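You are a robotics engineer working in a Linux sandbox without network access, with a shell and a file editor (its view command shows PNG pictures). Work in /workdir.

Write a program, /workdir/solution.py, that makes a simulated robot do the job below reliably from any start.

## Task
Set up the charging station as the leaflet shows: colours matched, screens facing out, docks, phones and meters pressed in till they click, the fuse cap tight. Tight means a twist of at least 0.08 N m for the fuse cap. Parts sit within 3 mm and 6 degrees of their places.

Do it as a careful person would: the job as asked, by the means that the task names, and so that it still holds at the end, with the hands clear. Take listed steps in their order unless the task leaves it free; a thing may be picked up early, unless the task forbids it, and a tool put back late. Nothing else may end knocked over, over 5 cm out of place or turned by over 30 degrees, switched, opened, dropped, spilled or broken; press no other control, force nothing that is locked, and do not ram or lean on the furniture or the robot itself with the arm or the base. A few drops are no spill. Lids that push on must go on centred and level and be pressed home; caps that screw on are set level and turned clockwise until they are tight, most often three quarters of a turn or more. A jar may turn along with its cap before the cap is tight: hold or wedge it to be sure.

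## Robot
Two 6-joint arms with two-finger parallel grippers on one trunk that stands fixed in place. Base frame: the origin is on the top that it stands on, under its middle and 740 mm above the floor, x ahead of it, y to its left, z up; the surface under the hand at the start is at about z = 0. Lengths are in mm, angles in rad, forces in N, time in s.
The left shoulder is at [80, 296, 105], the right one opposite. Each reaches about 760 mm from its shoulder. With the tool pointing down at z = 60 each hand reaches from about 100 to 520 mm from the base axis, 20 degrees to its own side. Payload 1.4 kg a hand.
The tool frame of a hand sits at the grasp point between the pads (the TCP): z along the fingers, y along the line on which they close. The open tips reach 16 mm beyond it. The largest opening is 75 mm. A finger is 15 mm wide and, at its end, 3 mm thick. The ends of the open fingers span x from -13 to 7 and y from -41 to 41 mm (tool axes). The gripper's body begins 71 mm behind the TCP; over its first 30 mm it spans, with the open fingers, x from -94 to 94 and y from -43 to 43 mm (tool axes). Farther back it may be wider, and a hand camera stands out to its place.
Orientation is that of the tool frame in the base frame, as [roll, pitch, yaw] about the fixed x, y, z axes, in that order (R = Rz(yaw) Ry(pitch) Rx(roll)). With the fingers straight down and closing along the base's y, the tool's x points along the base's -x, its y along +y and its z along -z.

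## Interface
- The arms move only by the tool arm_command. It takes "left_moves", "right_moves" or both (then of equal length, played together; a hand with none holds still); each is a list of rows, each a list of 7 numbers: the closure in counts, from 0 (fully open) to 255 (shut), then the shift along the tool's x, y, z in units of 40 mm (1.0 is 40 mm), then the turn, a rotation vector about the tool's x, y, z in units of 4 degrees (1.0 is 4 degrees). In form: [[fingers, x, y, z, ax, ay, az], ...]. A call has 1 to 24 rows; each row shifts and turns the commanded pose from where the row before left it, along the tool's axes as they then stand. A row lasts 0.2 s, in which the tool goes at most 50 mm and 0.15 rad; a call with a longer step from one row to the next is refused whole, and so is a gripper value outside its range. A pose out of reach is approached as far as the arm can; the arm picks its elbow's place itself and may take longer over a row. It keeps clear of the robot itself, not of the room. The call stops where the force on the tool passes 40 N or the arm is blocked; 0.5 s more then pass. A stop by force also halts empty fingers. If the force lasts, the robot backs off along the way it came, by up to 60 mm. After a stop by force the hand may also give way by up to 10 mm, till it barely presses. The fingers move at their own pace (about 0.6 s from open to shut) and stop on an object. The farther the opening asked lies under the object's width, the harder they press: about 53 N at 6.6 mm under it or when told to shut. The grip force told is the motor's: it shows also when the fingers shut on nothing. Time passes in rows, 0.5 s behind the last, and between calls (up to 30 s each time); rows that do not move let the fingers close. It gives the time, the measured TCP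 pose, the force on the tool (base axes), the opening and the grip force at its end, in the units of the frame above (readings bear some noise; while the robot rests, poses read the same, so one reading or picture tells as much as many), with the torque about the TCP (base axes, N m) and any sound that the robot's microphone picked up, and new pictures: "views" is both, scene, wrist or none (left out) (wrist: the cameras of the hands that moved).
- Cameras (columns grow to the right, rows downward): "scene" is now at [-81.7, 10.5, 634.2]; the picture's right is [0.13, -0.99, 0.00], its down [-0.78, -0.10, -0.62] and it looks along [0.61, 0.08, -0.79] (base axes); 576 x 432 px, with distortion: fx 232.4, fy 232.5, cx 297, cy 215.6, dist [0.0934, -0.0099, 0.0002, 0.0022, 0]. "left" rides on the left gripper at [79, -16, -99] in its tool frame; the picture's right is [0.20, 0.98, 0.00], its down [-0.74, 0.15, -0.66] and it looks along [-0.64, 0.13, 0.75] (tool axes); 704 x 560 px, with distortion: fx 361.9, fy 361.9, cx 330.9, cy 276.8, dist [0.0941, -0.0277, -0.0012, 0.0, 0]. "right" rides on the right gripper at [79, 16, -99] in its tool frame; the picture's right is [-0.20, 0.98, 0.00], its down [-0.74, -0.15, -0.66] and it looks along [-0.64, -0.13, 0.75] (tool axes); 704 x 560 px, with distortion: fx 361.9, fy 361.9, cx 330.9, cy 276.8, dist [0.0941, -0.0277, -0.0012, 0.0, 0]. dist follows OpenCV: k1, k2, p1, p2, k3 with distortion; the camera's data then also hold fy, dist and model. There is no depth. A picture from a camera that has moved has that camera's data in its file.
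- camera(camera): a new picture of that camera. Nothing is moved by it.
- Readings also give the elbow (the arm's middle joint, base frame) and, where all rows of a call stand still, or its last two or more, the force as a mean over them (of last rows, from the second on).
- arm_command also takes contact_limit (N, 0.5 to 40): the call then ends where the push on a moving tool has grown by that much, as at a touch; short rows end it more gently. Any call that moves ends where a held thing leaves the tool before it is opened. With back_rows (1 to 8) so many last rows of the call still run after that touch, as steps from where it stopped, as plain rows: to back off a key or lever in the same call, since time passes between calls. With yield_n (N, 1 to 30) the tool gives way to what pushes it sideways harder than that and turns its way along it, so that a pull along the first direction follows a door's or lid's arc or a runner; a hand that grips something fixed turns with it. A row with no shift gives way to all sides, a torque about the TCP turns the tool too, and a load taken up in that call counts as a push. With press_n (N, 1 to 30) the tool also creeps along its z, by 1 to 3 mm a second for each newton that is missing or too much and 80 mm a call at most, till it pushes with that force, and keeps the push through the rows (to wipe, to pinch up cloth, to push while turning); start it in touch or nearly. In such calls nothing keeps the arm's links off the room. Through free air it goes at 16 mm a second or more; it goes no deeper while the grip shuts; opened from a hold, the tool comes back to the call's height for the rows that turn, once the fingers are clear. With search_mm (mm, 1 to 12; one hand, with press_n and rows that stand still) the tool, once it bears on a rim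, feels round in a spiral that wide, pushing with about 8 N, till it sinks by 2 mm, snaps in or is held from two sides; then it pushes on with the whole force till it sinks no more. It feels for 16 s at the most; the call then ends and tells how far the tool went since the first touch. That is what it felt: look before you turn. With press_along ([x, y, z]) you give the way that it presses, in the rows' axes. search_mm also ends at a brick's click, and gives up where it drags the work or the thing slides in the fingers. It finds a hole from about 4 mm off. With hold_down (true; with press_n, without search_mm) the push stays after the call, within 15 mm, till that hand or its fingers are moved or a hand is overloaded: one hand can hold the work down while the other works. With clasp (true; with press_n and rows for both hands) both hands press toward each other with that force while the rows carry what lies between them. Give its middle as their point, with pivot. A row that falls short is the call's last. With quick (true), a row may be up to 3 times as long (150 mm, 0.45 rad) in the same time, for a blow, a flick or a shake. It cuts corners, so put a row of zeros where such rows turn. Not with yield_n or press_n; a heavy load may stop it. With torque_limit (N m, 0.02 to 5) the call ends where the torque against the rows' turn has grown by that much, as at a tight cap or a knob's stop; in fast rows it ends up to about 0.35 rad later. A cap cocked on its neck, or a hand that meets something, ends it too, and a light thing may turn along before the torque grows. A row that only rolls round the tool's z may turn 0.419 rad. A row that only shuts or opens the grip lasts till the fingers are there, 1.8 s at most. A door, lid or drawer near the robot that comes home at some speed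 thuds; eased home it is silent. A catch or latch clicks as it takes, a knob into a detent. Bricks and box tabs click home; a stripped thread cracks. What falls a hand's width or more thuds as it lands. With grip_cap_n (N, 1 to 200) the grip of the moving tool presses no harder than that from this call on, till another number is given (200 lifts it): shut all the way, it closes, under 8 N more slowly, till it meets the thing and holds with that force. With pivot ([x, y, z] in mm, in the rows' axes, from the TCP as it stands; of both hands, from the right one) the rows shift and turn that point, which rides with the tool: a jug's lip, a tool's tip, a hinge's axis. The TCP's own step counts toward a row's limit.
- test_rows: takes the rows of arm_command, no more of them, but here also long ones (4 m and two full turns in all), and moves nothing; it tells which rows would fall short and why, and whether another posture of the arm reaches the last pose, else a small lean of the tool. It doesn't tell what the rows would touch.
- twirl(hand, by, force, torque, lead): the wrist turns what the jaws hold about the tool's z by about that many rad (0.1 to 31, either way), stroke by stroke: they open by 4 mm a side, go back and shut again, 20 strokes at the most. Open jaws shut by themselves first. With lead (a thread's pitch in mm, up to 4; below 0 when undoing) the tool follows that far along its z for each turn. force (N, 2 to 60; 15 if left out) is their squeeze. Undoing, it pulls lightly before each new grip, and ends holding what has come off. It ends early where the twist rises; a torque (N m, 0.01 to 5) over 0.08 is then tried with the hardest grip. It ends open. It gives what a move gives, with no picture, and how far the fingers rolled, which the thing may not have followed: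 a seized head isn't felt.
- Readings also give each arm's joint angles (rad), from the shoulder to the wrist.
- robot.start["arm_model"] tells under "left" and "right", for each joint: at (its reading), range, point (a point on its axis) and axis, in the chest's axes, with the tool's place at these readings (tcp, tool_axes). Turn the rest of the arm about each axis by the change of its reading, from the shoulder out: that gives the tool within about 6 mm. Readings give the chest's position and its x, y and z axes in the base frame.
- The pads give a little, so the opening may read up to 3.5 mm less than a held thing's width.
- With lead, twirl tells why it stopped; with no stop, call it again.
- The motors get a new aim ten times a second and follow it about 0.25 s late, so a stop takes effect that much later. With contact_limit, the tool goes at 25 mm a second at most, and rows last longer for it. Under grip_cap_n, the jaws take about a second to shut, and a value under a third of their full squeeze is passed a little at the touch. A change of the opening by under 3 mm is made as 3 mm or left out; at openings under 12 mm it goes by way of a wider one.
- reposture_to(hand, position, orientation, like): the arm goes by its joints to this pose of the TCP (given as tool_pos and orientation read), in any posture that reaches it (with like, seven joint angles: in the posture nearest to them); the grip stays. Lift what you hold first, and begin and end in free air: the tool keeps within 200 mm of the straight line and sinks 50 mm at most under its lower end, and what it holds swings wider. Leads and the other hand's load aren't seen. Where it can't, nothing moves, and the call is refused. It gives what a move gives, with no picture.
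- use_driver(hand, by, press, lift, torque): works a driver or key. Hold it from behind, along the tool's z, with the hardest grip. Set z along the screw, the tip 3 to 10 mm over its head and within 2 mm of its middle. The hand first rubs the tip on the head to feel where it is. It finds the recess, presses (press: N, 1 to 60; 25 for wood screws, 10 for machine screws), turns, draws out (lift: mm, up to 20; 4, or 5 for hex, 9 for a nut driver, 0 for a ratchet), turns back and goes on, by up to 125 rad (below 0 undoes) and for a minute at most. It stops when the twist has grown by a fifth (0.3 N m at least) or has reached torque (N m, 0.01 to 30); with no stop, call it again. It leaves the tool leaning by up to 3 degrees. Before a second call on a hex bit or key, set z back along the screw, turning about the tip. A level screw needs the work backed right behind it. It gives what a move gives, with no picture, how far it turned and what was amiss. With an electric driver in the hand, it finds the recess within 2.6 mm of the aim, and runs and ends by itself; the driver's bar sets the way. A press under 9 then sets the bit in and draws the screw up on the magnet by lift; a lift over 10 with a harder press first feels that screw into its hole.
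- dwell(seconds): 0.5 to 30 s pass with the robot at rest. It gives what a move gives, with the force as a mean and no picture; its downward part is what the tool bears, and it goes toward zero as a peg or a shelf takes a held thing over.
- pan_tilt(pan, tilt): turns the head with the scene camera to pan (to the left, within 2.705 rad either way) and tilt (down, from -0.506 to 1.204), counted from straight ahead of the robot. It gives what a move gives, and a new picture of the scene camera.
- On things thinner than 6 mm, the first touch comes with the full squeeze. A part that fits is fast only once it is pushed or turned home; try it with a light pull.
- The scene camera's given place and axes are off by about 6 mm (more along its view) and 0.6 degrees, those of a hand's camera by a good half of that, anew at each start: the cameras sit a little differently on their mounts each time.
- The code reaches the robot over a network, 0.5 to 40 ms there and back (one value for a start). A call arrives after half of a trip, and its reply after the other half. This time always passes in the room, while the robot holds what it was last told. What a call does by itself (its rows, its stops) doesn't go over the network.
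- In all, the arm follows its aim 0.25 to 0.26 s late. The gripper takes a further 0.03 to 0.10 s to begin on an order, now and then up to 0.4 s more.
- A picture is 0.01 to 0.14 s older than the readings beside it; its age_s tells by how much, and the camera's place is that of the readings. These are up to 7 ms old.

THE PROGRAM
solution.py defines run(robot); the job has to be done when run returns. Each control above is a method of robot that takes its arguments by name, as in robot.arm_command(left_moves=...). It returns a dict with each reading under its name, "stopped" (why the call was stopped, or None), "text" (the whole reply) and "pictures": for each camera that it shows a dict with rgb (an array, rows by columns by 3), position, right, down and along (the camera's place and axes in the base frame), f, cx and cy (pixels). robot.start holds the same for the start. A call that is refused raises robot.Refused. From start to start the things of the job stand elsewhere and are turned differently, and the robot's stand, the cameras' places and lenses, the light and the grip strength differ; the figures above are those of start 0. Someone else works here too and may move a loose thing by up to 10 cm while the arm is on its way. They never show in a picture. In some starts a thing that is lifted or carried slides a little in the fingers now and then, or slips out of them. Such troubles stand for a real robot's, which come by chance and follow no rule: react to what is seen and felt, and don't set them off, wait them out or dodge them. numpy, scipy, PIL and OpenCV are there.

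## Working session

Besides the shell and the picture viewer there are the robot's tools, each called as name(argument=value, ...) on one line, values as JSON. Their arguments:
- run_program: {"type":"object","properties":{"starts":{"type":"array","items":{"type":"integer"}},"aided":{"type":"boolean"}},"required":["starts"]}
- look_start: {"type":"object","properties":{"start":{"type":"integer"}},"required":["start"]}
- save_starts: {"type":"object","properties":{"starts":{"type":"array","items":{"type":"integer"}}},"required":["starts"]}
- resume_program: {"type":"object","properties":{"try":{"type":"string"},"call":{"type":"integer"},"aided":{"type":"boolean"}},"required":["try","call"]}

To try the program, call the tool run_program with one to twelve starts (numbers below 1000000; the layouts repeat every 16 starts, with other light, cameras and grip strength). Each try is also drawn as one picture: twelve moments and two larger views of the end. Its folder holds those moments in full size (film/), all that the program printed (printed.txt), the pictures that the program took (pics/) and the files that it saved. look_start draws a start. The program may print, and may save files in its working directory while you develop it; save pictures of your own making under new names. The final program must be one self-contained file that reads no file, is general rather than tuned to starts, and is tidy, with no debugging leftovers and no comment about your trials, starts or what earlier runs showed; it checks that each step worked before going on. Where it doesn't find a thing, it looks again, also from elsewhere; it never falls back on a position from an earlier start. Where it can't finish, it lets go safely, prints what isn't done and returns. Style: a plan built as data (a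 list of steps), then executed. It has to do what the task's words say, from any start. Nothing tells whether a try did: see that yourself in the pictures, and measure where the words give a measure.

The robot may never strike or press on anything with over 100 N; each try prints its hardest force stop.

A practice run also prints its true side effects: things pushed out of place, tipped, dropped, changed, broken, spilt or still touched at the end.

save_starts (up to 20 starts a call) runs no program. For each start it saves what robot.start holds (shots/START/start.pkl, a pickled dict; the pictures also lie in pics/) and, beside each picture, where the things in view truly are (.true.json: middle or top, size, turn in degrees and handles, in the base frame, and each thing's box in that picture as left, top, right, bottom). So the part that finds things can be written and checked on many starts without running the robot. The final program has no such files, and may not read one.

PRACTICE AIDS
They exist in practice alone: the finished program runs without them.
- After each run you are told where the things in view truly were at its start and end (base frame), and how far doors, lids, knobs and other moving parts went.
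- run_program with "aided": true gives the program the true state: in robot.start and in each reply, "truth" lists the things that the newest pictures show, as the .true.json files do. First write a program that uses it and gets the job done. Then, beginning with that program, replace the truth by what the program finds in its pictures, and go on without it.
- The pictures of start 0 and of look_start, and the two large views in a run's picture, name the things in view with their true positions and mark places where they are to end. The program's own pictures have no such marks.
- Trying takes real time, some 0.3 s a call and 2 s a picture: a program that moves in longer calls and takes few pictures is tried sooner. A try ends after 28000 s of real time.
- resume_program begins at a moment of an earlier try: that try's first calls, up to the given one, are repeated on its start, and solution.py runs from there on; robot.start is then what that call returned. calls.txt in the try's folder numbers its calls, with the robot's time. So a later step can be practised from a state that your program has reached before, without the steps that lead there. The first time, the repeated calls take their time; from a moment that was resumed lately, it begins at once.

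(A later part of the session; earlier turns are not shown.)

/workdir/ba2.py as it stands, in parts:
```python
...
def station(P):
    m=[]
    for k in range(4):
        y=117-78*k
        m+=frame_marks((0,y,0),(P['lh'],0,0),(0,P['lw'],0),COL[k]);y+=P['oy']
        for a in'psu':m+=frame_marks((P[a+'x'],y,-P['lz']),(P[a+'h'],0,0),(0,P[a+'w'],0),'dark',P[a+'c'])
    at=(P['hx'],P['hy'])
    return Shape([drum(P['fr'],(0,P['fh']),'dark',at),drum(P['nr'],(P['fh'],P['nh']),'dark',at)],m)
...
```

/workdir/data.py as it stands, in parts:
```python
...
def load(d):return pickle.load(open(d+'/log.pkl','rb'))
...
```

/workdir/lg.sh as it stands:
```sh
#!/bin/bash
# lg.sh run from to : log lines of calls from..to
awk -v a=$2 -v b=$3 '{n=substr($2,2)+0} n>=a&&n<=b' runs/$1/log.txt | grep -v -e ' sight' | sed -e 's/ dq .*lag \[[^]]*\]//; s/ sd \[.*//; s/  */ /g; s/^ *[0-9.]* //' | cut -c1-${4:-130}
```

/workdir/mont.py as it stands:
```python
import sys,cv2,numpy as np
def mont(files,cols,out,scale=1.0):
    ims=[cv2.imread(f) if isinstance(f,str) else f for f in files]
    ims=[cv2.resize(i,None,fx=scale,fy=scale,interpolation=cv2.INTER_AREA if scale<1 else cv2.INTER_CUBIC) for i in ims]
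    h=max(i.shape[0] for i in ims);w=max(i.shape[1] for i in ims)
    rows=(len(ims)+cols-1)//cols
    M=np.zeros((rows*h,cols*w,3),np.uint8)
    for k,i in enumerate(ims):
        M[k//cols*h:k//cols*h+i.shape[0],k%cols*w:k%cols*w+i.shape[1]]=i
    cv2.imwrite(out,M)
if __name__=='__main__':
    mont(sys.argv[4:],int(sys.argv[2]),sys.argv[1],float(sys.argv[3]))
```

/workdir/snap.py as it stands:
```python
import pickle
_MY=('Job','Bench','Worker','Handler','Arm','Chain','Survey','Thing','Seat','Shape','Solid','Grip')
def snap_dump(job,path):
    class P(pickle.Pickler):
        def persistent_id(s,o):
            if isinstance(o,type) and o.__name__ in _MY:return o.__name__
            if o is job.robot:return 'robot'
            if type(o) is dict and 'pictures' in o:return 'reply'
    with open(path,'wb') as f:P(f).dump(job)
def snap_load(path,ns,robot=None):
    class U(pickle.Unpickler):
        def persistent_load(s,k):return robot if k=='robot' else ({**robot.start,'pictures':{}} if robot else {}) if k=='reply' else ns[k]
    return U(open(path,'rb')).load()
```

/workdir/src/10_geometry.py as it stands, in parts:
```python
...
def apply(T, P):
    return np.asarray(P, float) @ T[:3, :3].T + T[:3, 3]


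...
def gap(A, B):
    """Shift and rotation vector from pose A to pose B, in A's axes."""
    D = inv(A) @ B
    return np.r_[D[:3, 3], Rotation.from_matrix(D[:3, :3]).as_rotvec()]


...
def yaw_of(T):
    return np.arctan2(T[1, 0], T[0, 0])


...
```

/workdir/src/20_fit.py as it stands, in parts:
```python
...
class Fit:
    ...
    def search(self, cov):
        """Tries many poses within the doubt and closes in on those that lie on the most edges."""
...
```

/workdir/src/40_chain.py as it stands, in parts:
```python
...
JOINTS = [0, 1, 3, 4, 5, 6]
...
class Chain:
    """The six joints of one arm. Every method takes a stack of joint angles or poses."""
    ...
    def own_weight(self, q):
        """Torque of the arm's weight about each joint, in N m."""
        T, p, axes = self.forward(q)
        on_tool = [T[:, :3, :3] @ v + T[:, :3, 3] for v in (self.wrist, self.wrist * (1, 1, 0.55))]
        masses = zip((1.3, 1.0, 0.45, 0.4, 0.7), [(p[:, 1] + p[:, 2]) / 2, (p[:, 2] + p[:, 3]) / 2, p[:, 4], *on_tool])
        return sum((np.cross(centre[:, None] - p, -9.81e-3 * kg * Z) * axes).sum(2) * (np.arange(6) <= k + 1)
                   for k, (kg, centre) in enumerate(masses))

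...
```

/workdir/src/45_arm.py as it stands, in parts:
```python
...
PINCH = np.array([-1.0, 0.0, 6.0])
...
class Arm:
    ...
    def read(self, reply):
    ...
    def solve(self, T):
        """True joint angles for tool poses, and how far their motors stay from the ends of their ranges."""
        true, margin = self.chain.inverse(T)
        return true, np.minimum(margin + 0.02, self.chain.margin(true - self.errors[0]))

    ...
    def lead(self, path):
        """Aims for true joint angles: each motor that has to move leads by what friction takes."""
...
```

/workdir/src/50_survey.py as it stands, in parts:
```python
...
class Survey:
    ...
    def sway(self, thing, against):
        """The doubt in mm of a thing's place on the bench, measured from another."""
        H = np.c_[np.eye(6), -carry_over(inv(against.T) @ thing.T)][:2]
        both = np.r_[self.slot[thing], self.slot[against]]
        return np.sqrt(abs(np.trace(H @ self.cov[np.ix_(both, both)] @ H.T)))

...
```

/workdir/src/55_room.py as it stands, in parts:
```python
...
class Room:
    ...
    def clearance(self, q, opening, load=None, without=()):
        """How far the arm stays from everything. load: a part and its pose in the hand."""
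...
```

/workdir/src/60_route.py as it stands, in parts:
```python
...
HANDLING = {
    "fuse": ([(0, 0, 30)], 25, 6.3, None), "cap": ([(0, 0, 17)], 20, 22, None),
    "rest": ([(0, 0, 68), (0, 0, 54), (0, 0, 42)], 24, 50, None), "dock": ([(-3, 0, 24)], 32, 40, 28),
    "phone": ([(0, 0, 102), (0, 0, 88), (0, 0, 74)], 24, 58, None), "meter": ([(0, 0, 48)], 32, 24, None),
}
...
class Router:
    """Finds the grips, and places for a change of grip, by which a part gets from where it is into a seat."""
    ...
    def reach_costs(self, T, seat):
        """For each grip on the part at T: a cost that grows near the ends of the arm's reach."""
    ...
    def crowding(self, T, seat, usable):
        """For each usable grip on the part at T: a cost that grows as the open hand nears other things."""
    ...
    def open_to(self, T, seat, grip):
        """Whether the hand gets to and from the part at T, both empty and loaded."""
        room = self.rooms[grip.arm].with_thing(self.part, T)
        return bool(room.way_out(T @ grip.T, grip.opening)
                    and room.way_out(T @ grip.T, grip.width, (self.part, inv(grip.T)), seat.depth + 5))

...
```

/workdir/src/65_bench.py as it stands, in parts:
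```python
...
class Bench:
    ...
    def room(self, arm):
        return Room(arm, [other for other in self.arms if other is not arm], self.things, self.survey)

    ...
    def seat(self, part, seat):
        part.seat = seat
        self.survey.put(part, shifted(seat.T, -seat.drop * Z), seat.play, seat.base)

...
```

```bash
cd /workdir && grep -e '#339' -e '#340' runs/019_start1/log.txt | cut -c1-200; python - <<'E'
import pickle,numpy as np
np.set_printoptions(precision=2,suppress=True,linewidth=200)
f=open('runs/019_start1/tape.pkl','rb');pickle.load(f)
for i in range(1,341):
    n,k,r=pickle.load(f)
    if i>=339:print(i,n,np.array(k.get('left_moves')),r['left_joint angles'],r['left_tool_pos'],r['text'][-600:] if i==340 else '')
E
ls runs/019_start1/dbg | awk '{n=$1+0} n>=335&&n<=342'
```

```text
 583.4 #339     move l 0.2 err [ 0.48  0.6  -0.44] dq [-3.  1. -0.  0. -3.  0.] lag [  9. -22.  14. -14.  16.  -2.] 
 583.4 #339       sight [ 29. -11.  -4.] [ 0.47  0.59 10.56]
 584.6 #340    TEXT arm_command stopped in row 4 (left hand): the force on the tool passed its limit at 40 N (the readings are from after the stop); the commanded pose is now the measured one ['stops 
 584.6 #340     lower [-0.34  2.01  1.45] F [ 0.6 -0.7  0.5]
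339 arm_command [[255.     0.14  -0.01   0.15  -0.16  -0.33   0.15]
 [255.     0.06   0.01   0.12   0.03  -0.15   0.03]
 [255.     0.04   0.01   0.08   0.02  -0.11   0.02]
 [255.     0.     0.     0.     0.     0.     0.  ]] [0.993, 0.37, 0.0, 1.723, 0.782, 1.862, 0.958] [288.5, -25.7, 39.8] 
340 arm_command [[255.     0.19   0.1    0.38  -0.52   0.61   0.08]
 [255.     0.04   0.02   0.07  -0.1    0.07   0.04]
 [255.     0.04   0.02   0.07  -0.1    0.07   0.04]
 [255.     0.     0.     0.     0.     0.     0.  ]] [0.99, 0.38, 0.0, 1.726, 0.78, 1.862, 0.958] [288.5, -23.9, 34.6] t_force: [-0.8, 0.7, 0.2]
right_moment: [0.02, 0.04, 0.0]
right_finger_gap: 61.0
right_grip_force: 0.0
right_joint angles: [-0.307, -0.724, 0.0, 1.758, 1.389, 1.344, -0.192]
right_elbow: [-87.0, -253.0, 303.1]
left joints allow a turn about the tool's z of: [3.142, -1.047]
chest position: [-0.0, 0.2, 104.8]
chest axes: [[1.0, 0.0, 0.0], [0.0, 1.0, 0.0], [0.0, 0.0, 1.0]]
head pan, tilt: [0.122, 1.002]
stops so far: 1, the hardest at 40 N
stopped in row 4 (left hand): the force on the tool passed its limit at 40 N (the readings are from after the stop); the commanded pose is now the measured one
0335.jpg
0338.jpg
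0342.jpg
```

```bash
cd /workdir && cat > rt1.py <<'E'
from dev import *
from snap import *
def desc(T,g):
    W=T@g.T;return '%s h%d t%d z%d w%d'%(g.arm.side[0],np.degrees(np.arctan2(-W[1,0],-W[0,0])),np.degrees(np.arccos(-W[2,2])),apply(g.T,PINCH)[2],g.width)
def why(j,part,seat,T=None):
    rooms={a:j.room(a) for a in j.arms};r=Router(part,rooms)
    for name,T,s in (('from',part.T,part.seat),('to',seat.T,seat)):
        c=r.reach_costs(T,s);cr=r.crowding(T,s,np.isfinite(c));ok=np.flatnonzero(np.isfinite(c+cr))
        print(name,'reach',np.isfinite(c).sum(),'free',[desc(T,r.grips[g])+('' if r.open_to(T,s,r.grips[g]) else ' X') for g in ok][:24])
if __name__=='__main__':
  for f,sel in (('019_start5/snap/427',lambda j:(j.docks['red'],j.seats['dock','red'])),('019_start1/snap/329',lambda j:(j.docks['blue'],j.seats['dock','blue'])),('019_start1/snap/342',lambda j:(j.docks['blue'],j.seats['dock','blue'])),('019_start6/snap/162',lambda j:([p for p in j.rests if p.seat.base is j.station][0],j.seats['rest','red']))):
    j=snap_load('runs/'+f+'.pkl',globals());p,s=sel(j);print(f,p.T[:3,3],'%.0f'%np.degrees(yaw_of(p.T)),'station',j.station.T[:3,3],'tray',j.racks['meter'].T[:3,3],'sway %.1f'%j.survey.sway(j.racks['meter'],j.station));why(j,p,s)
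E
python rt1.py | cut -c1-420
```

```text
019_start5/snap/427 [299.35  60.3    1.79] -38 station [409.41  41.3   36.38] tray [ 279.76 -194.77    1.36] sway 0.6
from reach 88 free ['r h-38 t0 z24 w40', 'r h-38 t3 z24 w40', 'r h-38 t7 z24 w40', 'r h-38 t11 z24 w40', 'r h-38 t15 z24 w40', 'r h-38 t19 z24 w40', 'r h-38 t23 z24 w40', 'r h-38 t27 z24 w40', 'r h-38 t31 z24 w40', 'r h-38 t35 z24 w40', 'r h-38 t39 z24 w40 X', 'r h51 t0 z24 w28', 'r h51 t3 z24 w28', 'r h51 t7 z24 w28', 'r h51 t11 z24 w28', 'r h51 t15 z24 w28', 'r h51 t19 z24 w28', 'r h51 t23 z24 w28', 'r h51 t27 z24 
to reach 53 free []
019_start1/snap/329 [ 179.35 -118.59    1.47] 0 station [409.35  -1.05  36.16] tray [ 301.02 -241.09    1.15] sway 1.0
from reach 82 free ['l h0 t0 z24 w40', 'l h0 t4 z24 w40', 'l h0 t8 z24 w40', 'l h0 t12 z24 w40', 'l h0 t16 z24 w40', 'l h0 t20 z24 w40', 'l h0 t24 z24 w40', 'l h0 t28 z24 w40 X', 'l h0 t32 z24 w40 X', 'l h-179 t0 z24 w40', 'l h-179 t3 z24 w40', 'l h-179 t7 z24 w40', 'l h-179 t11 z24 w40', 'l h-179 t15 z24 w40', 'l h-179 t19 z24 w40', 'l h-179 t23 z24 w40', 'l h-179 t27 z24 w40 X', 'l h-89 t0 z24 w28', 'l h-89 t4 z24 
to reach 56 free ['r h1 t23 z24 w40', 'r h1 t27 z24 w40', 'r h1 t31 z24 w40', 'r h1 t35 z24 w40']
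019_start1/snap/342 [301.63 -14.81   1.4 ] -2 station [409.26  -1.21  36.11] tray [ 300.84 -241.18    1.13] sway 1.0
from reach 72 free ['l h-1 t0 z24 w40', 'l h-1 t3 z24 w40', 'l h-1 t7 z24 w40', 'l h-1 t11 z24 w40', 'l h-1 t15 z24 w40', 'l h-1 t19 z24 w40', 'l h-1 t23 z24 w40', 'l h-1 t27 z24 w40', 'l h-1 t31 z24 w40', 'l h-1 t35 z24 w40', 'l h-1 t39 z24 w40', 'l h-1 t43 z24 w40', 'l h-1 t47 z24 w40', 'l h-91 t0 z24 w28', 'l h-91 t4 z24 w28', 'l h-91 t8 z24 w28', 'l h-91 t12 z24 w28', 'l h-91 t16 z24 w28', 'l h-91 t20 z24 w28', '
to reach 56 free []
019_start6/snap/162 [456.97 133.7   15.98] 1 station [406.9   94.19  36.47] tray [252.23 -97.2    1.72] sway 0.6
from reach 62 free ['r h0 t50 z68 w50', 'r h0 t50 z54 w50', 'r h0 t50 z42 w50', 'r h0 t54 z68 w50', 'r h0 t54 z54 w50', 'r h0 t58 z68 w50', 'r h0 t62 z68 w50']
to reach 52 free []
```

```bash
cd /workdir && cat > rt2.py <<'E'
from rt1 import *
def limits(j,part,seat,tilts=(20,28,36,44)):
    rooms={a:j.room(a) for a in j.arms};r=Router(part,rooms);T=seat.T;c=r.reach_costs(T,seat)
    for g,cc in zip(r.grips,c):
        if np.isfinite(cc) and round(np.degrees(np.arccos(-g.T[2,2]))) in tilts and g.T[0,0]<0 and abs(g.T[0,1])<.1 and apply(g.T,PINCH)[2]>HANDLING[part.kind][0][0][2]-1:
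            room=rooms[g.arm];q=g.arm.solve(T@g.T)[0];res=[];allb=room.blocks
            for i,b in enumerate(allb):
                if b[0] is part:continue
                room.blocks=[b];res.append((room.clearance(q,g.opening)[0],b[0].name if b[0] else i))
            room.blocks=allb;print('  ',desc(T,g),['%s %.1f'%(n,v) for v,n in sorted(res,key=lambda x:x[0])[:3]])
if __name__=='__main__':
  for f,sel in (('019_start5/snap/427',lambda j:(j.docks['red'],j.seats['dock','red'])),('019_start1/snap/342',lambda j:(j.docks['blue'],j.seats['dock','blue'])),('019_start6/snap/162',lambda j:([p for p in j.rests if p.seat.base is j.station][0],j.seats['rest','red']))):
    j=snap_load('runs/'+f+'.pkl',globals());p,s=sel(j);print(f,[(t.name,round(j.survey.sway(t,j.station),1)) for t in j.things if t.T is not None and j.survey.sway(t,j.station)>2]);limits(j,p,s)
    print([gap(t.seat.T,t.T)*np.repeat([1,57.3],3) for t in j.rests])
E
python rt2.py | cut -c1-300
```

```text
019_start5/snap/427 [('yellow dock', np.float64(11.4)), ('green dock', np.float64(11.4)), ('blue dock', np.float64(11.4)), ('red phone', np.float64(2.0)), ('yellow phone', np.float64(2.1)), ('green phone', np.float64(2.1))]
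   l h0 t19 z24 w40 ['9 -18.7', 'back rest 0.4', 'station 3.4']
   l h0 t27 z24 w40 ['9 -24.2', 'station 2.9', 'back rest 3.9']
   l h0 t35 z24 w40 ['9 -28.0', 'station 2.7', 'back rest 9.3']
   l h0 t43 z24 w40 ['9 -30.2', 'station 2.8', 'back rest 8.7']
[array([ 0.  ,  0.01, -0.15, -0.07, -0.95,  0.2 ]), array([ 0.02,  0.05,  0.21, -0.05, -0.43,  0.27]), array([-0.05, -0.06,  0.16,  0.03, -0.03, -0.22]), array([-0.04, -0.07,  0.93, -0.08,  0.  , -0.13])]
019_start1/snap/342 [('red phone', np.float64(2.1)), ('yellow phone', np.float64(2.2)), ('green phone', np.float64(2.2)), ('blue phone', np.float64(2.1)), ('meter', np.float64(2.1))]
   l h1 t43 z24 w40 ['meter -23.4', 'station 2.8', 'back rest 9.2']
   r h1 t19 z24 w40 ['9 -4.9', 'back rest 0.5', 'station 3.4']
   r h1 t27 z24 w40 ['9 -4.5', 'station 2.9', 'back rest 5.0']
   r h1 t35 z24 w40 ['9 -5.5', 'station 2.7', 'back rest 9.7']
   r h1 t43 z24 w40 ['9 -10.5', 'meter 2.2', 'station 2.8']
[array([ 0.04, -0.16, -0.28, -0.02,  0.64,  0.05]), array([-0.01, -0.1 ,  0.02, -0.06, -0.22,  0.12]), array([-0.03, -0.04,  0.18,  0.03, -0.02, -0.19]), array([-0.03, -0.03,  0.14,  0.01, -0.16, -0.15])]
019_start6/snap/162 [('red dock', np.float64(11.5)), ('yellow dock', np.float64(11.6)), ('green dock', np.float64(11.6)), ('blue dock', np.float64(11.6))]
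   l h0 t19 z68 w50 ['9 -48.0', 'station 35.9', '0 40.0']
   l h0 t27 z68 w50 ['9 -50.8', 'station 35.4', '0 40.0']
   l h0 t35 z68 w50 ['9 -52.2', 'station 35.2', '0 40.0']
   l h0 t43 z68 w50 ['9 -52.1', 'station 35.3', '0 40.0']
[array([ 0.08, -0.19, -0.28,  0.14,  1.07,  0.08]), array([-0.01,  0.  , -0.  , -0.  , -0.  , -0.  ]), array([ 0.01, -0.  ,  0.  , -0.  , -0.  , -0.  ]), array([ 0.03, -0.  ,  0.  , -0.  , -0.  , -0.  ])]
```

```bash
cd /workdir && ./lg.sh 019_start5 150 186 150 | cut -c1-130 | head -70; ls runs/019_start5/dbg | awk '{n=$1+0} n>=150&&n<=186' | tr '\n' ' '
```

```text
#150 press [ 0. 0. -2.] [ 1.06 -1.14 -0.65] F [-0.7 -3.5 1. ] 
#150 held True 143 0.86 [-0.14 0.02 0.02 0.01 0.13 0.16]
#150 fit station ok 296 0.97 [ 0.42 -0.95 -0.57 0.13 0.07 -0.25]
#150 miss [-0.62 -0.58 17.9 -0.81 0.37 -0.39] depth 20 F [-0.7 -3.5 1. ]
#152 move r 0.2 err [-1.86 -1.49 -7.41] 
#153 move r 0.1 err [-2.67 -2.3 -5.95] 
#153 held True 154 0.83 [-0.78 0.18 -0.05 0.26 0.7 0.62]
#153 fit station ok 257 0.89 [-0.35 0.27 0.71 0.04 -0.05 0.03]
#153 miss [-3.15 -2.94 19.92 -0.5 1.56 0.52] depth 20 F [1.6 3.5 0.5]
#154 move r 0.1 err [-1.06 0.98 -3.27] 
#154 held True 191 0.85 [ 1.57 -0.14 0.05 0.06 -0.9 -1.38]
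#154 fit station ok 325 0.93 [-0.48 0.46 0.49 0.07 0.08 0.08]
#154 miss [ 0.79 0.11 23.34 -0.03 -0.54 -1.54] depth 20 F [ 0.6 0.6 -0.6]
#155 lower [ 0.12 -0.88 -2.7 ] F [-2.1 -4. -0.4]
#155 held True 143 0.85 [-0.99 0.07 0.02 -0.13 0.53 0.54]
#155 fit station ok 292 0.98 [-0.41 -0.28 -0.55 0.03 0.14 0.01]
#155 miss [-0.7 -0.42 18.16 -0.64 0.32 -0.99] depth 20 F [-2.1 -4. -0.4]
#156 press [ 0. 0. -2.] [ 1.42 -1.75 -0.87] F [2. 3.9 6. ] 
#156 held True 142 0.84 [-0.15 -0.05 -0. -0.08 0.19 0.11]
#156 fit station ok 296 0.98 [ 0.87 -1.28 -0.71 0.03 0.05 -0.32]
#156 miss [-0.76 -0.71 17.91 -0.87 0.48 -0.66] depth 20 F [2. 3.9 6. ]
#158 move r 0.2 err [-1.64 -1.13 -8.29] 
#159 move r 0.1 err [-1.17 -0.7 -6.51] 
#159 held True 151 0.77 [-0.81 -0.01 0.04 0. 0.31 1.17]
#159 fit station ok 280 0.94 [-0.51 0.84 0.53 0.13 -0.03 0.09]
#159 miss [-1.23 -2.29 19.54 -0.76 0.94 0.98] depth 20 F [2.8 3.8 0.5]
#160 move r 0.1 err [-1.88 0.04 -2.76] 
#160 held True 192 0.82 [ 2.01 -0. -0.05 0.24 -1.16 -1.83]
#160 fit station ok 329 0.93 [-0.79 0.52 0.16 0.03 0.14 0.07]
#160 miss [ 0.8 -0.59 24.1 0.17 -0.67 -1.94] depth 20 F [ 0.1 0.5 -0.6]
#163 lower [ 0.05 -0.02 -1.84] F [-2.8 -3.5 0.1]
#163 held True 145 0.79 [-1.94 -0.01 0.09 -0.22 1.3 1.38]
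#163 fit station ok 282 0.98 [ 0.36 -0.4 -0.23 -0.01 0.05 -0.08]
#163 miss [-1.14 0.74 18.53 -0.21 0.87 -0.49] depth 20 F [-2.8 -3.5 0.1]
#164 press [ 0. 0. -2.] [ 0.36 -1.87 -1.44] F [0.3 1.7 4.2] 
#164 held True 142 0.83 [-0.2 -0.04 -0.01 -0.04 0.04 0.63]
#164 fit station ok 286 0.98 [ 0.44 -1.42 -0.96 -0.01 0.16 -0.24]
#164 miss [-1.59 0.36 18.11 -0.51 0.96 0.57] depth 20 F [0.3 1.7 4.2]
#166 move r 0.2 err [-1.33 1.39 -0.93] 
#167 move r 0.1 err [-1.3 -0.91 -5.82] 
#167 held True 154 0.76 [-0.9 0. 0. 0.16 0.75 0.89]
#167 fit station ok 268 0.96 [-0.48 0.73 0.76 0.12 -0.08 0.09]
#167 miss [-1.52 -2.41 19.82 -0.58 1.4 0.78] depth 20 F [3. 4.6 0.6]
#168 move r 0.1 err [-1.27 0.96 -5.27] 
#168 held True 189 0.87 [ 2.67 -0.12 0.05 0.08 -1.61 -2.42]
#168 fit station ok 292 0.93 [-0.8 0.42 0.24 0.01 0.06 0.05]
#168 miss [ 2.08 0.26 21.58 -0.07 -1.05 -2.32] depth 20 F [2.4 2.3 0.2]
#171 lower [ 0.02 0.9 -0.92] F [-1.2 -1.1 1.8]
#171 held True 148 0.80 [-2.36 0.08 0.01 -0.04 1.66 1.79]
#171 fit station ok 251 0.98 [ 0.36 -0.34 -0.49 -0.04 0. -0.07]
#171 miss [-4.59 1.56 19.68 0.11 1.6 -0.04] depth 20 F [-1.2 -1.1 1.8]
#172 press [ 0. 0. -2.] [ 7.67 1.71 -0.21] F [1.4 0.4 3.3] 
#172 held True 147 0.82 [ 0.69 -0.09 0.05 0.02 -0.68 0.25]
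#172 fit station ok 282 0.95 [-0.79 0.2 -0.27 0.18 0.23 0.02]
#172 miss [ 4.41 2.98 19.83 0.58 -0.53 -0.44] depth 20 F [1.4 0.4 3.3]
#174 move r 0.2 err [-0.74 -0.57 -3.25] 
#175 move r 0.1 err [-0.61 -0.95 -5.03] 
#175 held True 189 0.85 [ 1.52 -0.11 0.02 -0.04 -1. -1.6 ]
#175 fit station ok 303 0.90 [ 0.38 -0.27 0.27 -0.06 -0.06 -0.06]
#175 miss [ 0.13 -0.74 21.4 -0.35 -0.39 -1.58] depth 20 F [2.4 4.2 1.2]
#176 move r 0.1 err [-0.38 -0.55 -6.57] 
#176 held True 151 0.72 [-2.76 0.46 -0.05 0.28 2.39 0.25]
#176 fit station ok 236 0.89 [ 0.09 -0.39 0.11 -0.01 0.05 -0.04]
#176 miss [-3.34 0.17 20.29 -0.18 2.85 0.28] depth 20 F [0.5 2.3 0. ]
#179 lower [ 0.18 0.34 -0.72] F [-2.7 -4. 0. ]
#179 held True 148 0.78 [ 0.47 -0.3 0.07 -0.22 -0.4 0.84]
#179 fit station ok 296 0.90 [-0.81 0.29 -0.51 -0. 0.17 -0. ]
#179 miss [ 1.48 0.73 20. -0.32 1.65 0.75] depth 20 F [-2.7 -4. 0. ]
#180 press [ 0. 0. -2.] [ 8.81 -0.04 -0.22] F [1.3 0. 1.9] 
#180 held True 147 0.85 [ 0.78 -0.03 0.01 0.09 -0.54 -0.3 ]
0150.jpg 0153.jpg 0154.jpg 0155.jpg 0156.jpg 0159.jpg 0160.jpg 0163.jpg 0164.jpg 0167.jpg 0168.jpg 0171.jpg 0172.jpg 0175.jpg 0176.jpg 0179.jpg 0180.jpg 0183.jpg 0184.jpg 
```

```bash
cd /workdir && python - <<'E'
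import cv2,numpy as np
ims=[cv2.imread('runs/019_start5/dbg/%04d.jpg'%n)[0:330,150:560] for n in (154,156,159,164)]
cv2.imwrite('v/a.png',cv2.resize(np.vstack([np.hstack(ims[:2]),np.hstack(ims[2:])]),None,fx=1.3,fy=1.3))
E
./lg.sh 019_start5 130 150 150 | grep -v -e 'fit station' | cut -c1-130 | tail -32
```

```text
#130 ROUTE back rest [ 415.18 -290.46 7.58] 1 [('right', 't44 z68 w50', array([460.37, 80.92])), ('left', 't28 z68 w50', array([46
#131 move r 0.3 err [-2.19 -1.33 -2.02] 
#133 move r 1.0 err [-0.62 0.08 1.24] 
#133 fit rest rack ok 23 1.00 [-0.26 -0.7 0.3 -0.03 0.17 -0.5 ]
#133 fit back rest ok 61 0.97 [-0.46 -0. 0.81 -1.55 -2.09 0.43]
#133 fit back rest ok 43 0.91 [-0.21 -0.07 0.16 -1.35 -1.4 0.51]
#133 fit back rest ok 36 0.89 [-0.16 -0.35 0.54 -1.17 -2.14 0.46]
#133 fit back rest ok 129 0.83 [-1.81 -0.5 0.35 -0.62 4.38 0.57]
#134 move r 0.3 err [-0.54 -0.57 -3.04] 
#134 fit back rest ok 161 0.84 [-0.92 -0.68 1.18 -0.5 1.82 0.05]
#135 move r 0.2 err [-1.66 -0.8 -4.34] 
#136 move r 0.2 err [-0.95 -0.62 0.66] 
#137 fingers 0 49.0 56.4
#138 move r 0.15 err [-2.45 -0.19 -1.29] 
#138 held True 191 0.86 [-0.45 0.06 0.14 0.03 0.07 -0.43]
#139 move r 0.3 err [-1.74 -0.1 -1.35] 
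#141 move r 0.7 err [-2.41 -0.06 -1.68] 
#141 held True 189 0.78 [ 0.78 -0.5 -0.11 -0.18 0.32 -0.37]
#141 miss [-0.76 -1.92 39.98 -0.73 0.61 -0.1 ] depth 20 F [-4.1 -4.8 -2. ]
#143 move r 0.2 err [-1. -1.5 -7.9] 
#144 move r 0.1 err [-0.92 -1.65 -6.6 ] 
#144 held True 153 0.82 [-2.08 0.37 0.09 0.16 0.92 2.11]
#144 miss [-2.76 -1.07 20.09 -0.65 1.45 1.92] depth 20 F [2.9 4.6 1.2]
#145 move r 0.1 err [-2.1 -1. -3.95] 
#145 held True 191 0.84 [ 1.34 -0.07 0.01 -0.05 -1.07 -1.52]
#145 miss [-0.81 -1.15 22.84 -0.31 -0.32 -1.27] depth 20 F [ 0.6 -0.4 -1.5]
#149 lower [-0.22 -0.9 -2.64] F [-3.1 -4.4 -0.1]
#149 held True 144 0.88 [-0.76 -0.04 0.03 -0.12 0.53 0.57]
#149 miss [-0.53 -0.57 18.13 -0.67 0.27 -0.73] depth 20 F [-3.1 -4.4 -0.1]
#150 press [ 0. 0. -2.] [ 1.06 -1.14 -0.65] F [-0.7 -3.5 1. ] 
#150 held True 143 0.86 [-0.14 0.02 0.02 0.01 0.13 0.16]
#150 miss [-0.62 -0.58 17.9 -0.81 0.37 -0.39] depth 20 F [-0.7 -3.5 1. ]
```

View /workdir/v/a.png

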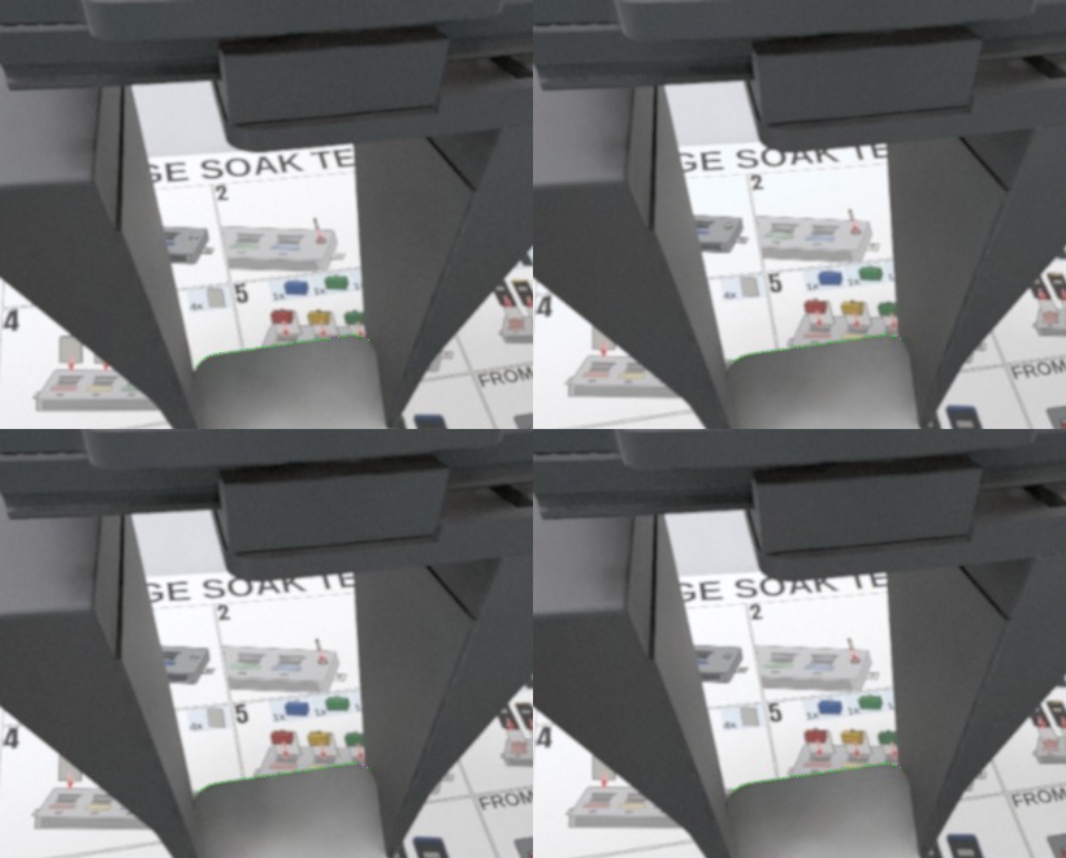

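```bash
cd /workdir && python - <<'E'
import cv2,numpy as np
ims=[cv2.imread('runs/019_start5/dbg/%04d.jpg'%n)[400:560,270:490] for n in (154,156,159,164)]
cv2.imwrite('v/a.png',cv2.resize(np.vstack([np.hstack(ims[:2]),np.hstack(ims[2:])]),None,fx=2.4,fy=2.4,interpolation=cv2.INTER_CUBIC))
E
```

```text
(no output)
```

View /workdir/v/a.png

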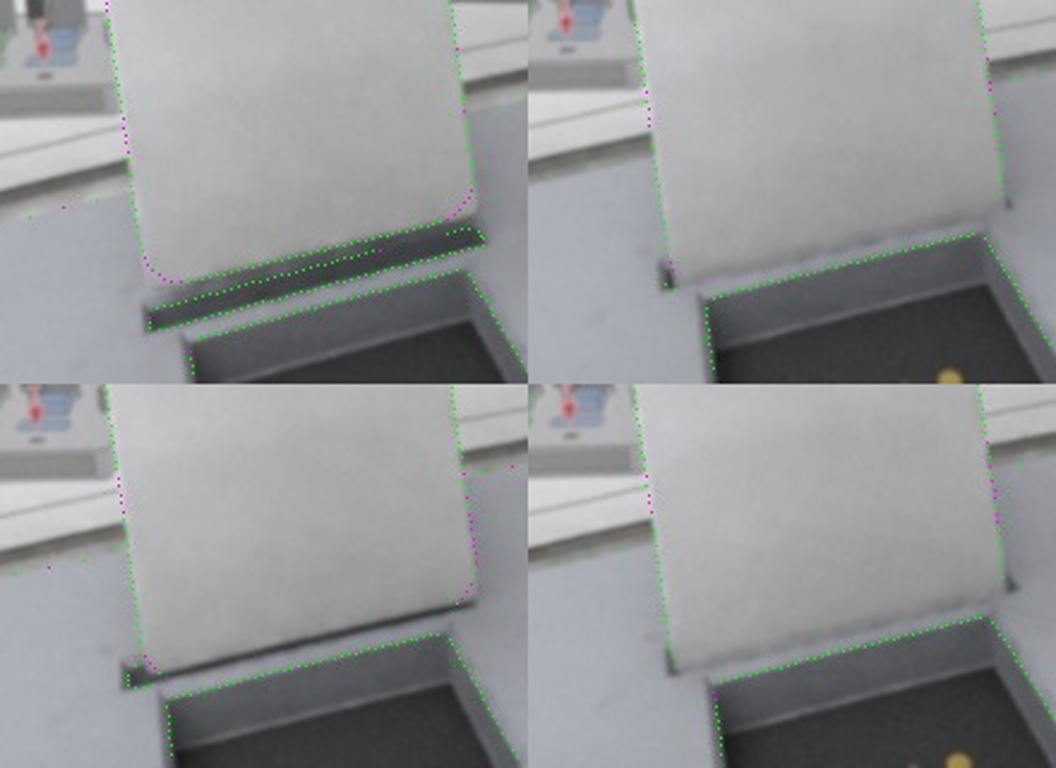

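```bash
cd /workdir && cat > st1.py <<'E'
import sys,re,glob,collections,numpy as np
rel=collections.defaultdict(list);grip=collections.defaultdict(list);held=collections.defaultdict(list)
for f in sorted(glob.glob('runs/%s_*/log.txt'%sys.argv[1])):
    L=open(f).read().splitlines();kind=None;last=None
    for i,l in enumerate(L):
        if ' ROUTE ' in l:kind=re.search(r'ROUTE (.*?) \[',l)[1].split()[-1]
        if ' move ' in l:last=np.array(re.search(r'err \[(.*?)\]',l)[1].split(),float)
        if ' fingers 0 ' in l and kind!='cap':grip[kind].append(last)
        m=re.search(r'held (\w+) (\d+) ([\d.]+)',l)
        if m:held[kind].append((int(m[2]),float(m[3])))
        if ' move ' in l and ' 0.25 ' in l and 'fingers' in L[i-1] and 'fingers 0' not in L[i-1]:
            s=[x for x in L[i+1:i+4] if ' fit ' in x and 'station' not in x]
            m=s and re.search(r'(ok|NO) (\d+) ([\d.]+)',s[0]);rel[kind].append('%s/%s'%(m[2],m[3][-2:] if m[3][0]=='0' else '99')+'!'*(m[1]=='NO') if m else '-')
np.set_printoptions(precision=1,suppress=True)
for k in rel:
    print(k,'release:',' '.join(rel[k]))
    if grip[k]:g=np.array(grip[k]);print('   grip err mean',g.mean(0),'sd',g.std(0),'zmin/max',g[:,2].min(),g[:,2].max())
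    h=np.array(held[k]);print('   held count',np.percentile(h[:,0],[5,50]),'support',np.percentile(h[:,1]*100,[5,25,50,90]))
E
python st1.py 019 | cut -c1-330
```

```text
fuse release: 40/88 35/69 38/82 43/88 43/84 38/82
   grip err mean [-0.4 -0.5 -1.6] sd [0.6 0.7 2. ] zmin/max -3.07 2.5
   held count [ 2.3 30. ] support [ 0.  82.  86.5 94.3]
cap release: 75/69 74/65! 81/64! - 80/62! 78/73 79/63!
   held count [44.  53.5] support [ 46.7  56.8  77.5 100. ]
dock release: 141/90 73/84 119/94 98/81 94/84 85/84 85/84 175/99 84/83 139/96 145/97 87/84 114/92 113/91 149/95 85/89 157/89 85/82 87/83 84/80 92/85 166/99 86/84 171/99 85/84 168/99 92/86 87/89 82/82 114/88
   grip err mean [-0.4  0.4 -0.9] sd [0.9 0.9 1.5] zmin/max -3.36 2.74
   held count [ 67.2 130. ] support [62.2 74.  79.  87. ]
meter release: 290/87 306/85 304/86 301/92 289/94 274/93 - 266/94 299/85 280/88 280/84 292/84 295/92 - 281/89 290/83 281/89
   grip err mean [-0.2  0.1 -0.8] sd [0.4 0.8 1.9] zmin/max -4.25 3.88
   held count [  0. 299.] support [ 0. 71. 75. 84.]
rest release: 135/85 128/91 120/96 121/93 141/86 129/88 128/90 121/81 131/77 127/92 128/68 140/89 144/94 129/91
   grip err mean [-0.4 -0.3 -0.3] sd [0.6 0.5 1.3] zmin/max -3.68 1.6
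   held count [ 70.3 147. ] support [73.  79.  83.  91.3]
phone release: 345/94 330/99 334/99 376/97 385/74 366/99 449/99 405/59! 456/92
   grip err mean [-0.7 -0.  -0.4] sd [0.5 0.2 2.7] zmin/max -5.11 2.97
   held count [337.9 477. ] support [79.  82.  85.  92.7]
```

```bash
cd /workdir && cat > an4.py <<'E'
import sys,re,glob,numpy as np
np.set_printoptions(precision=0,suppress=True,linewidth=200)
for f in sorted(glob.glob('runs/%s_*/log.txt'%sys.argv[1])):
    D={'l':[],'r':[]};held=False;kind=''
    for l in open(f):
        if ' ROUTE ' in l:kind=re.search(r'ROUTE (.*?) \[',l)[1].split()[-1]
        if ' fingers ' in l:held=' fingers 0 ' in l
        m=re.search(r'move (\w) ([\d.]+) err \[(.*?)\] dq \[(.*?)\] lag \[(.*?)\] *$',l)
        if m and not(held and kind=='phone') and float(m[2])>.12:D[m[1]].append((float(m[2]),*map(float,m[4].split()),*map(float,m[5].split())))
    for s,d in D.items():
        d=np.array(d);dq,lag=d[:,1:7],d[:,7:];lead=dq+lag;o=[]
        for j in range(6):
            F=[5.8,20.5,13.5,13.5,13,11][j];up=lead[:,j]>.6*F;dn=lead[:,j]<-.6*F
            o.append('%+3.0f/%+3.0f(%.1f)'%(np.median(dq[up,j]),np.median(dq[dn,j]),np.r_[dq[up,j]-np.median(dq[up,j]),dq[dn,j]-np.median(dq[dn,j])].std()))
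        print(f[9:16],s,len(d),' '.join(o))
E
python an4.py 019
```

```text
start0/ l 322  -1/ +2(4.3) +10/-16(7.8)  +3/ +1(5.7)  -1/ +0(4.2)  +3/ -2(7.9)  +1/ -1(9.2)
start0/ r 360  -1/ +0(4.3) +11/-15(8.2)  +3/ +1(3.6)  +1/ -1(4.0)  +4/ -1(5.5)  +1/ -1(4.9)
start1/ l 122  -1/ +1(3.9)  +5/ -6(8.0)  +2/ +4(4.9)  +3/ +1(4.3)  +2/ -2(4.4)  -1/ +0(3.8)
start1/ r 137  +1/ +0(3.6)  +5/ +1(8.1)  +2/ +3(5.0)  +2/ +0(4.2)  +1/ -2(4.7)  +1/ -1(5.5)
start10 l 238  -1/ +0(5.0) +13/-14(7.5)  +1/ +1(4.6)  +2/ -1(5.6)  +2/ -1(8.6)  +1/ -3(6.4)
start10 r 312  +1/ +0(5.8)  +4/-13(7.6)  +1/ +3(4.5)  +1/ +0(3.8)  +3/ +0(7.2)  +0/ +1(7.0)
start5/ l 224  +0/ +0(3.8)  +7/-15(8.6)  +0/ +5(4.2)  +2/ +0(4.6)  +2/ -2(5.2)  +2/ -3(3.8)
start5/ r 291  +0/ +0(4.7)  +5/ -5(9.8)  +1/ +3(5.6)  +0/ +0(4.7)  +2/ -2(5.0)  +2/ -2(4.2)
start6/ l 97  +0/ -0(3.3) +10/ -8(7.2)  +2/ +2(5.7)  +4/ -1(3.9)  +1/ -2(4.5)  +2/ +0(2.9)
start6/ r 115  -1/ +1(2.8)  +7/ +3(9.3)  +3/ +2(5.2)  +3/ -1(4.8)  +2/ -2(5.1)  +0/ +1(4.4)
start9/ l 182  -1/ +0(5.1) +13/-15(8.5)  +2/ +2(5.3)  +3/ -1(4.8)  +2/ -1(5.2)  +2/ -2(4.7)
start9/ r 319  +1/ -1(5.1)  +4/-15(8.3)  +2/ +1(5.1)  +4/ -1(5.2)  +2/ -4(6.9)  +0/ +1(5.6)
```

```bash
cd /workdir && cat > an5.py <<'E'
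import pickle,glob,numpy as np
np.set_printoptions(precision=1,suppress=True,linewidth=200)
M=[m for f in sorted(glob.glob('runs/019*/an1.pkl')) for m in pickle.load(open(f,'rb'))[1] if m['kind']!='phone' and not m['stop']]
dq=np.array([m['dq'] for m in M])*1000;lag=np.array([m['lag'] for m in M])*1000;pace=np.array([m['pace'] for m in M]);r=np.array([abs(m['J'][2,1]) for m in M]);lead=dq+lag
for j,F in ((1,20.5),(2,13.5),(3,13.5)):
  print('joint',j)
  for p0,p1 in ((0,.12),(.12,.22),(.22,.35),(.6,1.1)):
    o=[]
    for r0,r1 in ((0,260),(260,340),(340,400),(400,460),(460,700)):
        s=(pace>p0)&(pace<=p1)&(r>=r0)&(r<r1);up=s&(lead[:,j]>.6*F);dn=s&(lead[:,j]<-.6*F)
        f=lambda k:'%+3.0f~%.0f(%d)'%(np.median(lag[k,j]),lag[k,j].std(),k.sum()) if k.sum()>3 else '   -   '
        o.append(f(up)+' '+f(dn))
    print('  pace',p1,' | '.join(o))
E
python an5.py
```

```text
joint 1
  pace 0.12    -       -    |    -       -    | +18~3(6) -22~3(38) | +18~3(4) -23~8(29) | +22~4(10) -28~7(84)
  pace 0.22  +9~4(28) -11~5(60) | +12~4(17) -18~4(47) | +16~7(25) -24~3(93) | +20~3(10) -27~3(30) | +22~4(22) -29~6(33)
  pace 0.35  +8~3(29) -10~4(11) | +13~3(25) -19~4(16) | +17~6(19) -24~3(49) | +18~6(15) -25~4(17) | +24~8(23) -29~8(18)
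  pace 1.1  +5~4(585)  -4~3(741) | +13~3(116) -18~4(32) | +17~3(332) -22~4(125) | +18~4(72) -24~4(39) | +22~4(51) -28~3(12)
joint 2
  pace 0.12    -       -    | +15~4(5)    -    | +15~5(51)    -    | +14~6(36)    -    | +17~8(82) -15~9(14)
  pace 0.22 +13~3(35) -16~3(41) | +12~3(31) -17~4(31) | +12~5(85) -17~3(41) | +12~5(30) -13~6(11) | +14~9(27) -19~9(32)
  pace 0.35 +12~3(32) -17~3(8) | +12~3(22) -20~5(19) | +13~6(21) -19~5(47) | +14~7(5) -21~10(29) | +11~7(9) -21~10(32)
  pace 1.1 +11~4(637) -14~3(476) | +13~4(61) -17~4(87) | +12~4(131) -17~6(325) | +12~4(37) -17~6(74) | +15~5(9) -18~9(54)
joint 3
  pace 0.12    -       -    |    -    -20~5(5) |    -    -16~6(51) |    -    -15~5(36) | +11~9(11) -19~6(86)
  pace 0.22 +10~3(38) -13~3(44) | +12~3(30) -14~4(36) | +11~3(34) -14~4(87) |  +5~5(11) -14~4(31) | +12~6(32) -18~7(28)
  pace 0.35 +10~5(8) -14~5(32) | +12~3(16) -13~4(25) | +11~4(47) -15~5(21) | +13~6(29) -17~7(5) | +13~11(35) -15~5(6)
  pace 1.1 +13~3(533) -14~4(551) | +12~3(58) -14~5(90) |  +9~4(246) -10~5(211) | +11~5(58) -13~5(53) | +11~7(34) -14~5(28)
```

```bash
cd /workdir && cat > an6.py <<'E'
from dev import *
import re
S=[]
for d in sorted(glob.glob('runs/%s_*'%sys.argv[1])):
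    f=open(d+'/tape.pkl','rb');st=pickle.load(f);Q=[None]
    try:
        while 1:r=pickle.load(f)[2];Q.append({s[0]:np.array(r.get(s+'_joint angles',[0]*7))[JOINTS] for s in ('left','right')})
    except EOFError:pass
    ch={s[0]:Chain(st,s) for s in ('left','right')};held=False;kind='';seen=set()
    for l in open(d+'/log.txt'):
        if ' ROUTE ' in l:kind=re.search(r'ROUTE (.*?) \[',l)[1].split()[-1]
        if ' fingers ' in l:held=' fingers 0 ' in l
        m=re.search(r'#(\d+) +move (\w) ([\d.]+) err \[(.*?)\] dq \[(.*?)\] lag \[(.*?)\] *$',l)
        if m and not(held and kind=='phone') and float(m[3])>.12:
            q=Q[int(m[1])][m[2]];key=(m[2],*(q*12).round())
            if float(m[3])>.5 and key in seen:continue
            seen.add(key);S.append((d[-2:]+m[2],np.array(m[5].split(),float),np.array(m[6].split(),float),ch[m[2]].own_weight(q)[0],float(m[3])))
who=np.array([s[0] for s in S]);dq,lag,W=(np.array([s[k] for s in S]) for k in (1,2,3));lead=dq+lag
def rfit(A,y):
    w=np.ones(len(y))
    for _ in range(8):c=np.linalg.lstsq(A*w[:,None],y*w,rcond=None)[0];e=y-A@c;w=1/np.sqrt(1+(e/4)**2)
    return c,1.48*np.median(abs(e))
for j,F in enumerate([5.8,20.5,13.5,13.5,13,11]):
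    k=abs(lead[:,j])>.5*F;s=np.sign(lead[k,j]);t=W[k,j];A=np.c_[s,s*abs(t),t,np.ones(k.sum())]
    if j==0:A=np.c_[s,s*abs(W[k,1]),np.ones(k.sum())]
    c,sd=rfit(A,lag[k,j]);print(j,k.sum(),'torque',np.percentile(t,[5,50,95]),'half a,b; centre c,d',c,'sd %.1f'%sd)
    e=lag[k,j]-A@c;print('    by arm',' '.join('%+.0f'%np.median((e*s)[who[k]==w]) for w in sorted(set(who))))
E
python an6.py 019
```

```text
0 834 torque [0. 0. 0.] half a,b; centre c,d [ 5.99  0.   -0.09] sd 1.6
    by arm +1 -1 +1 +1 +1 -1 -0 -0 -1 +1 +0 -1
1 1107 torque [-0.41  7.12 11.81] half a,b; centre c,d [ 3.58  1.95 -0.28 -0.47] sd 3.2
    by arm -0 -0 -1 -0 +0 +0 +0 +0 -0 -0 +1 +1
2 1082 torque [4.86 5.61 6.1 ] half a,b; centre c,d [-1.68  2.93 -1.18  4.29] sd 4.2
    by arm +0 +1 -1 -2 +0 -1 +1 +1 -1 -1 +1 -1
3 1076 torque [0.17 0.77 1.27] half a,b; centre c,d [ 9.91  3.46 -0.58 -0.67] sd 4.0
    by arm -0 +1 +2 -1 +1 +0 -1 +0 -1 -1 -0 -0
4 843 torque [-0.25 -0.    0.24] half a,b; centre c,d [ 10.01  11.84 -10.13   0.02] sd 3.2
    by arm +0 -1 -1 -0 -1 +1 +1 +1 -1 -0 +1 -0
5 841 torque [-0. -0.  0.] half a,b; centre c,d [     10.47  -16312.3  -111424.19      -0.3 ] sd 3.4
    by arm -2 +1 -1 -0 +1 -1 -1 -0 +0 +2 -0 +1
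```

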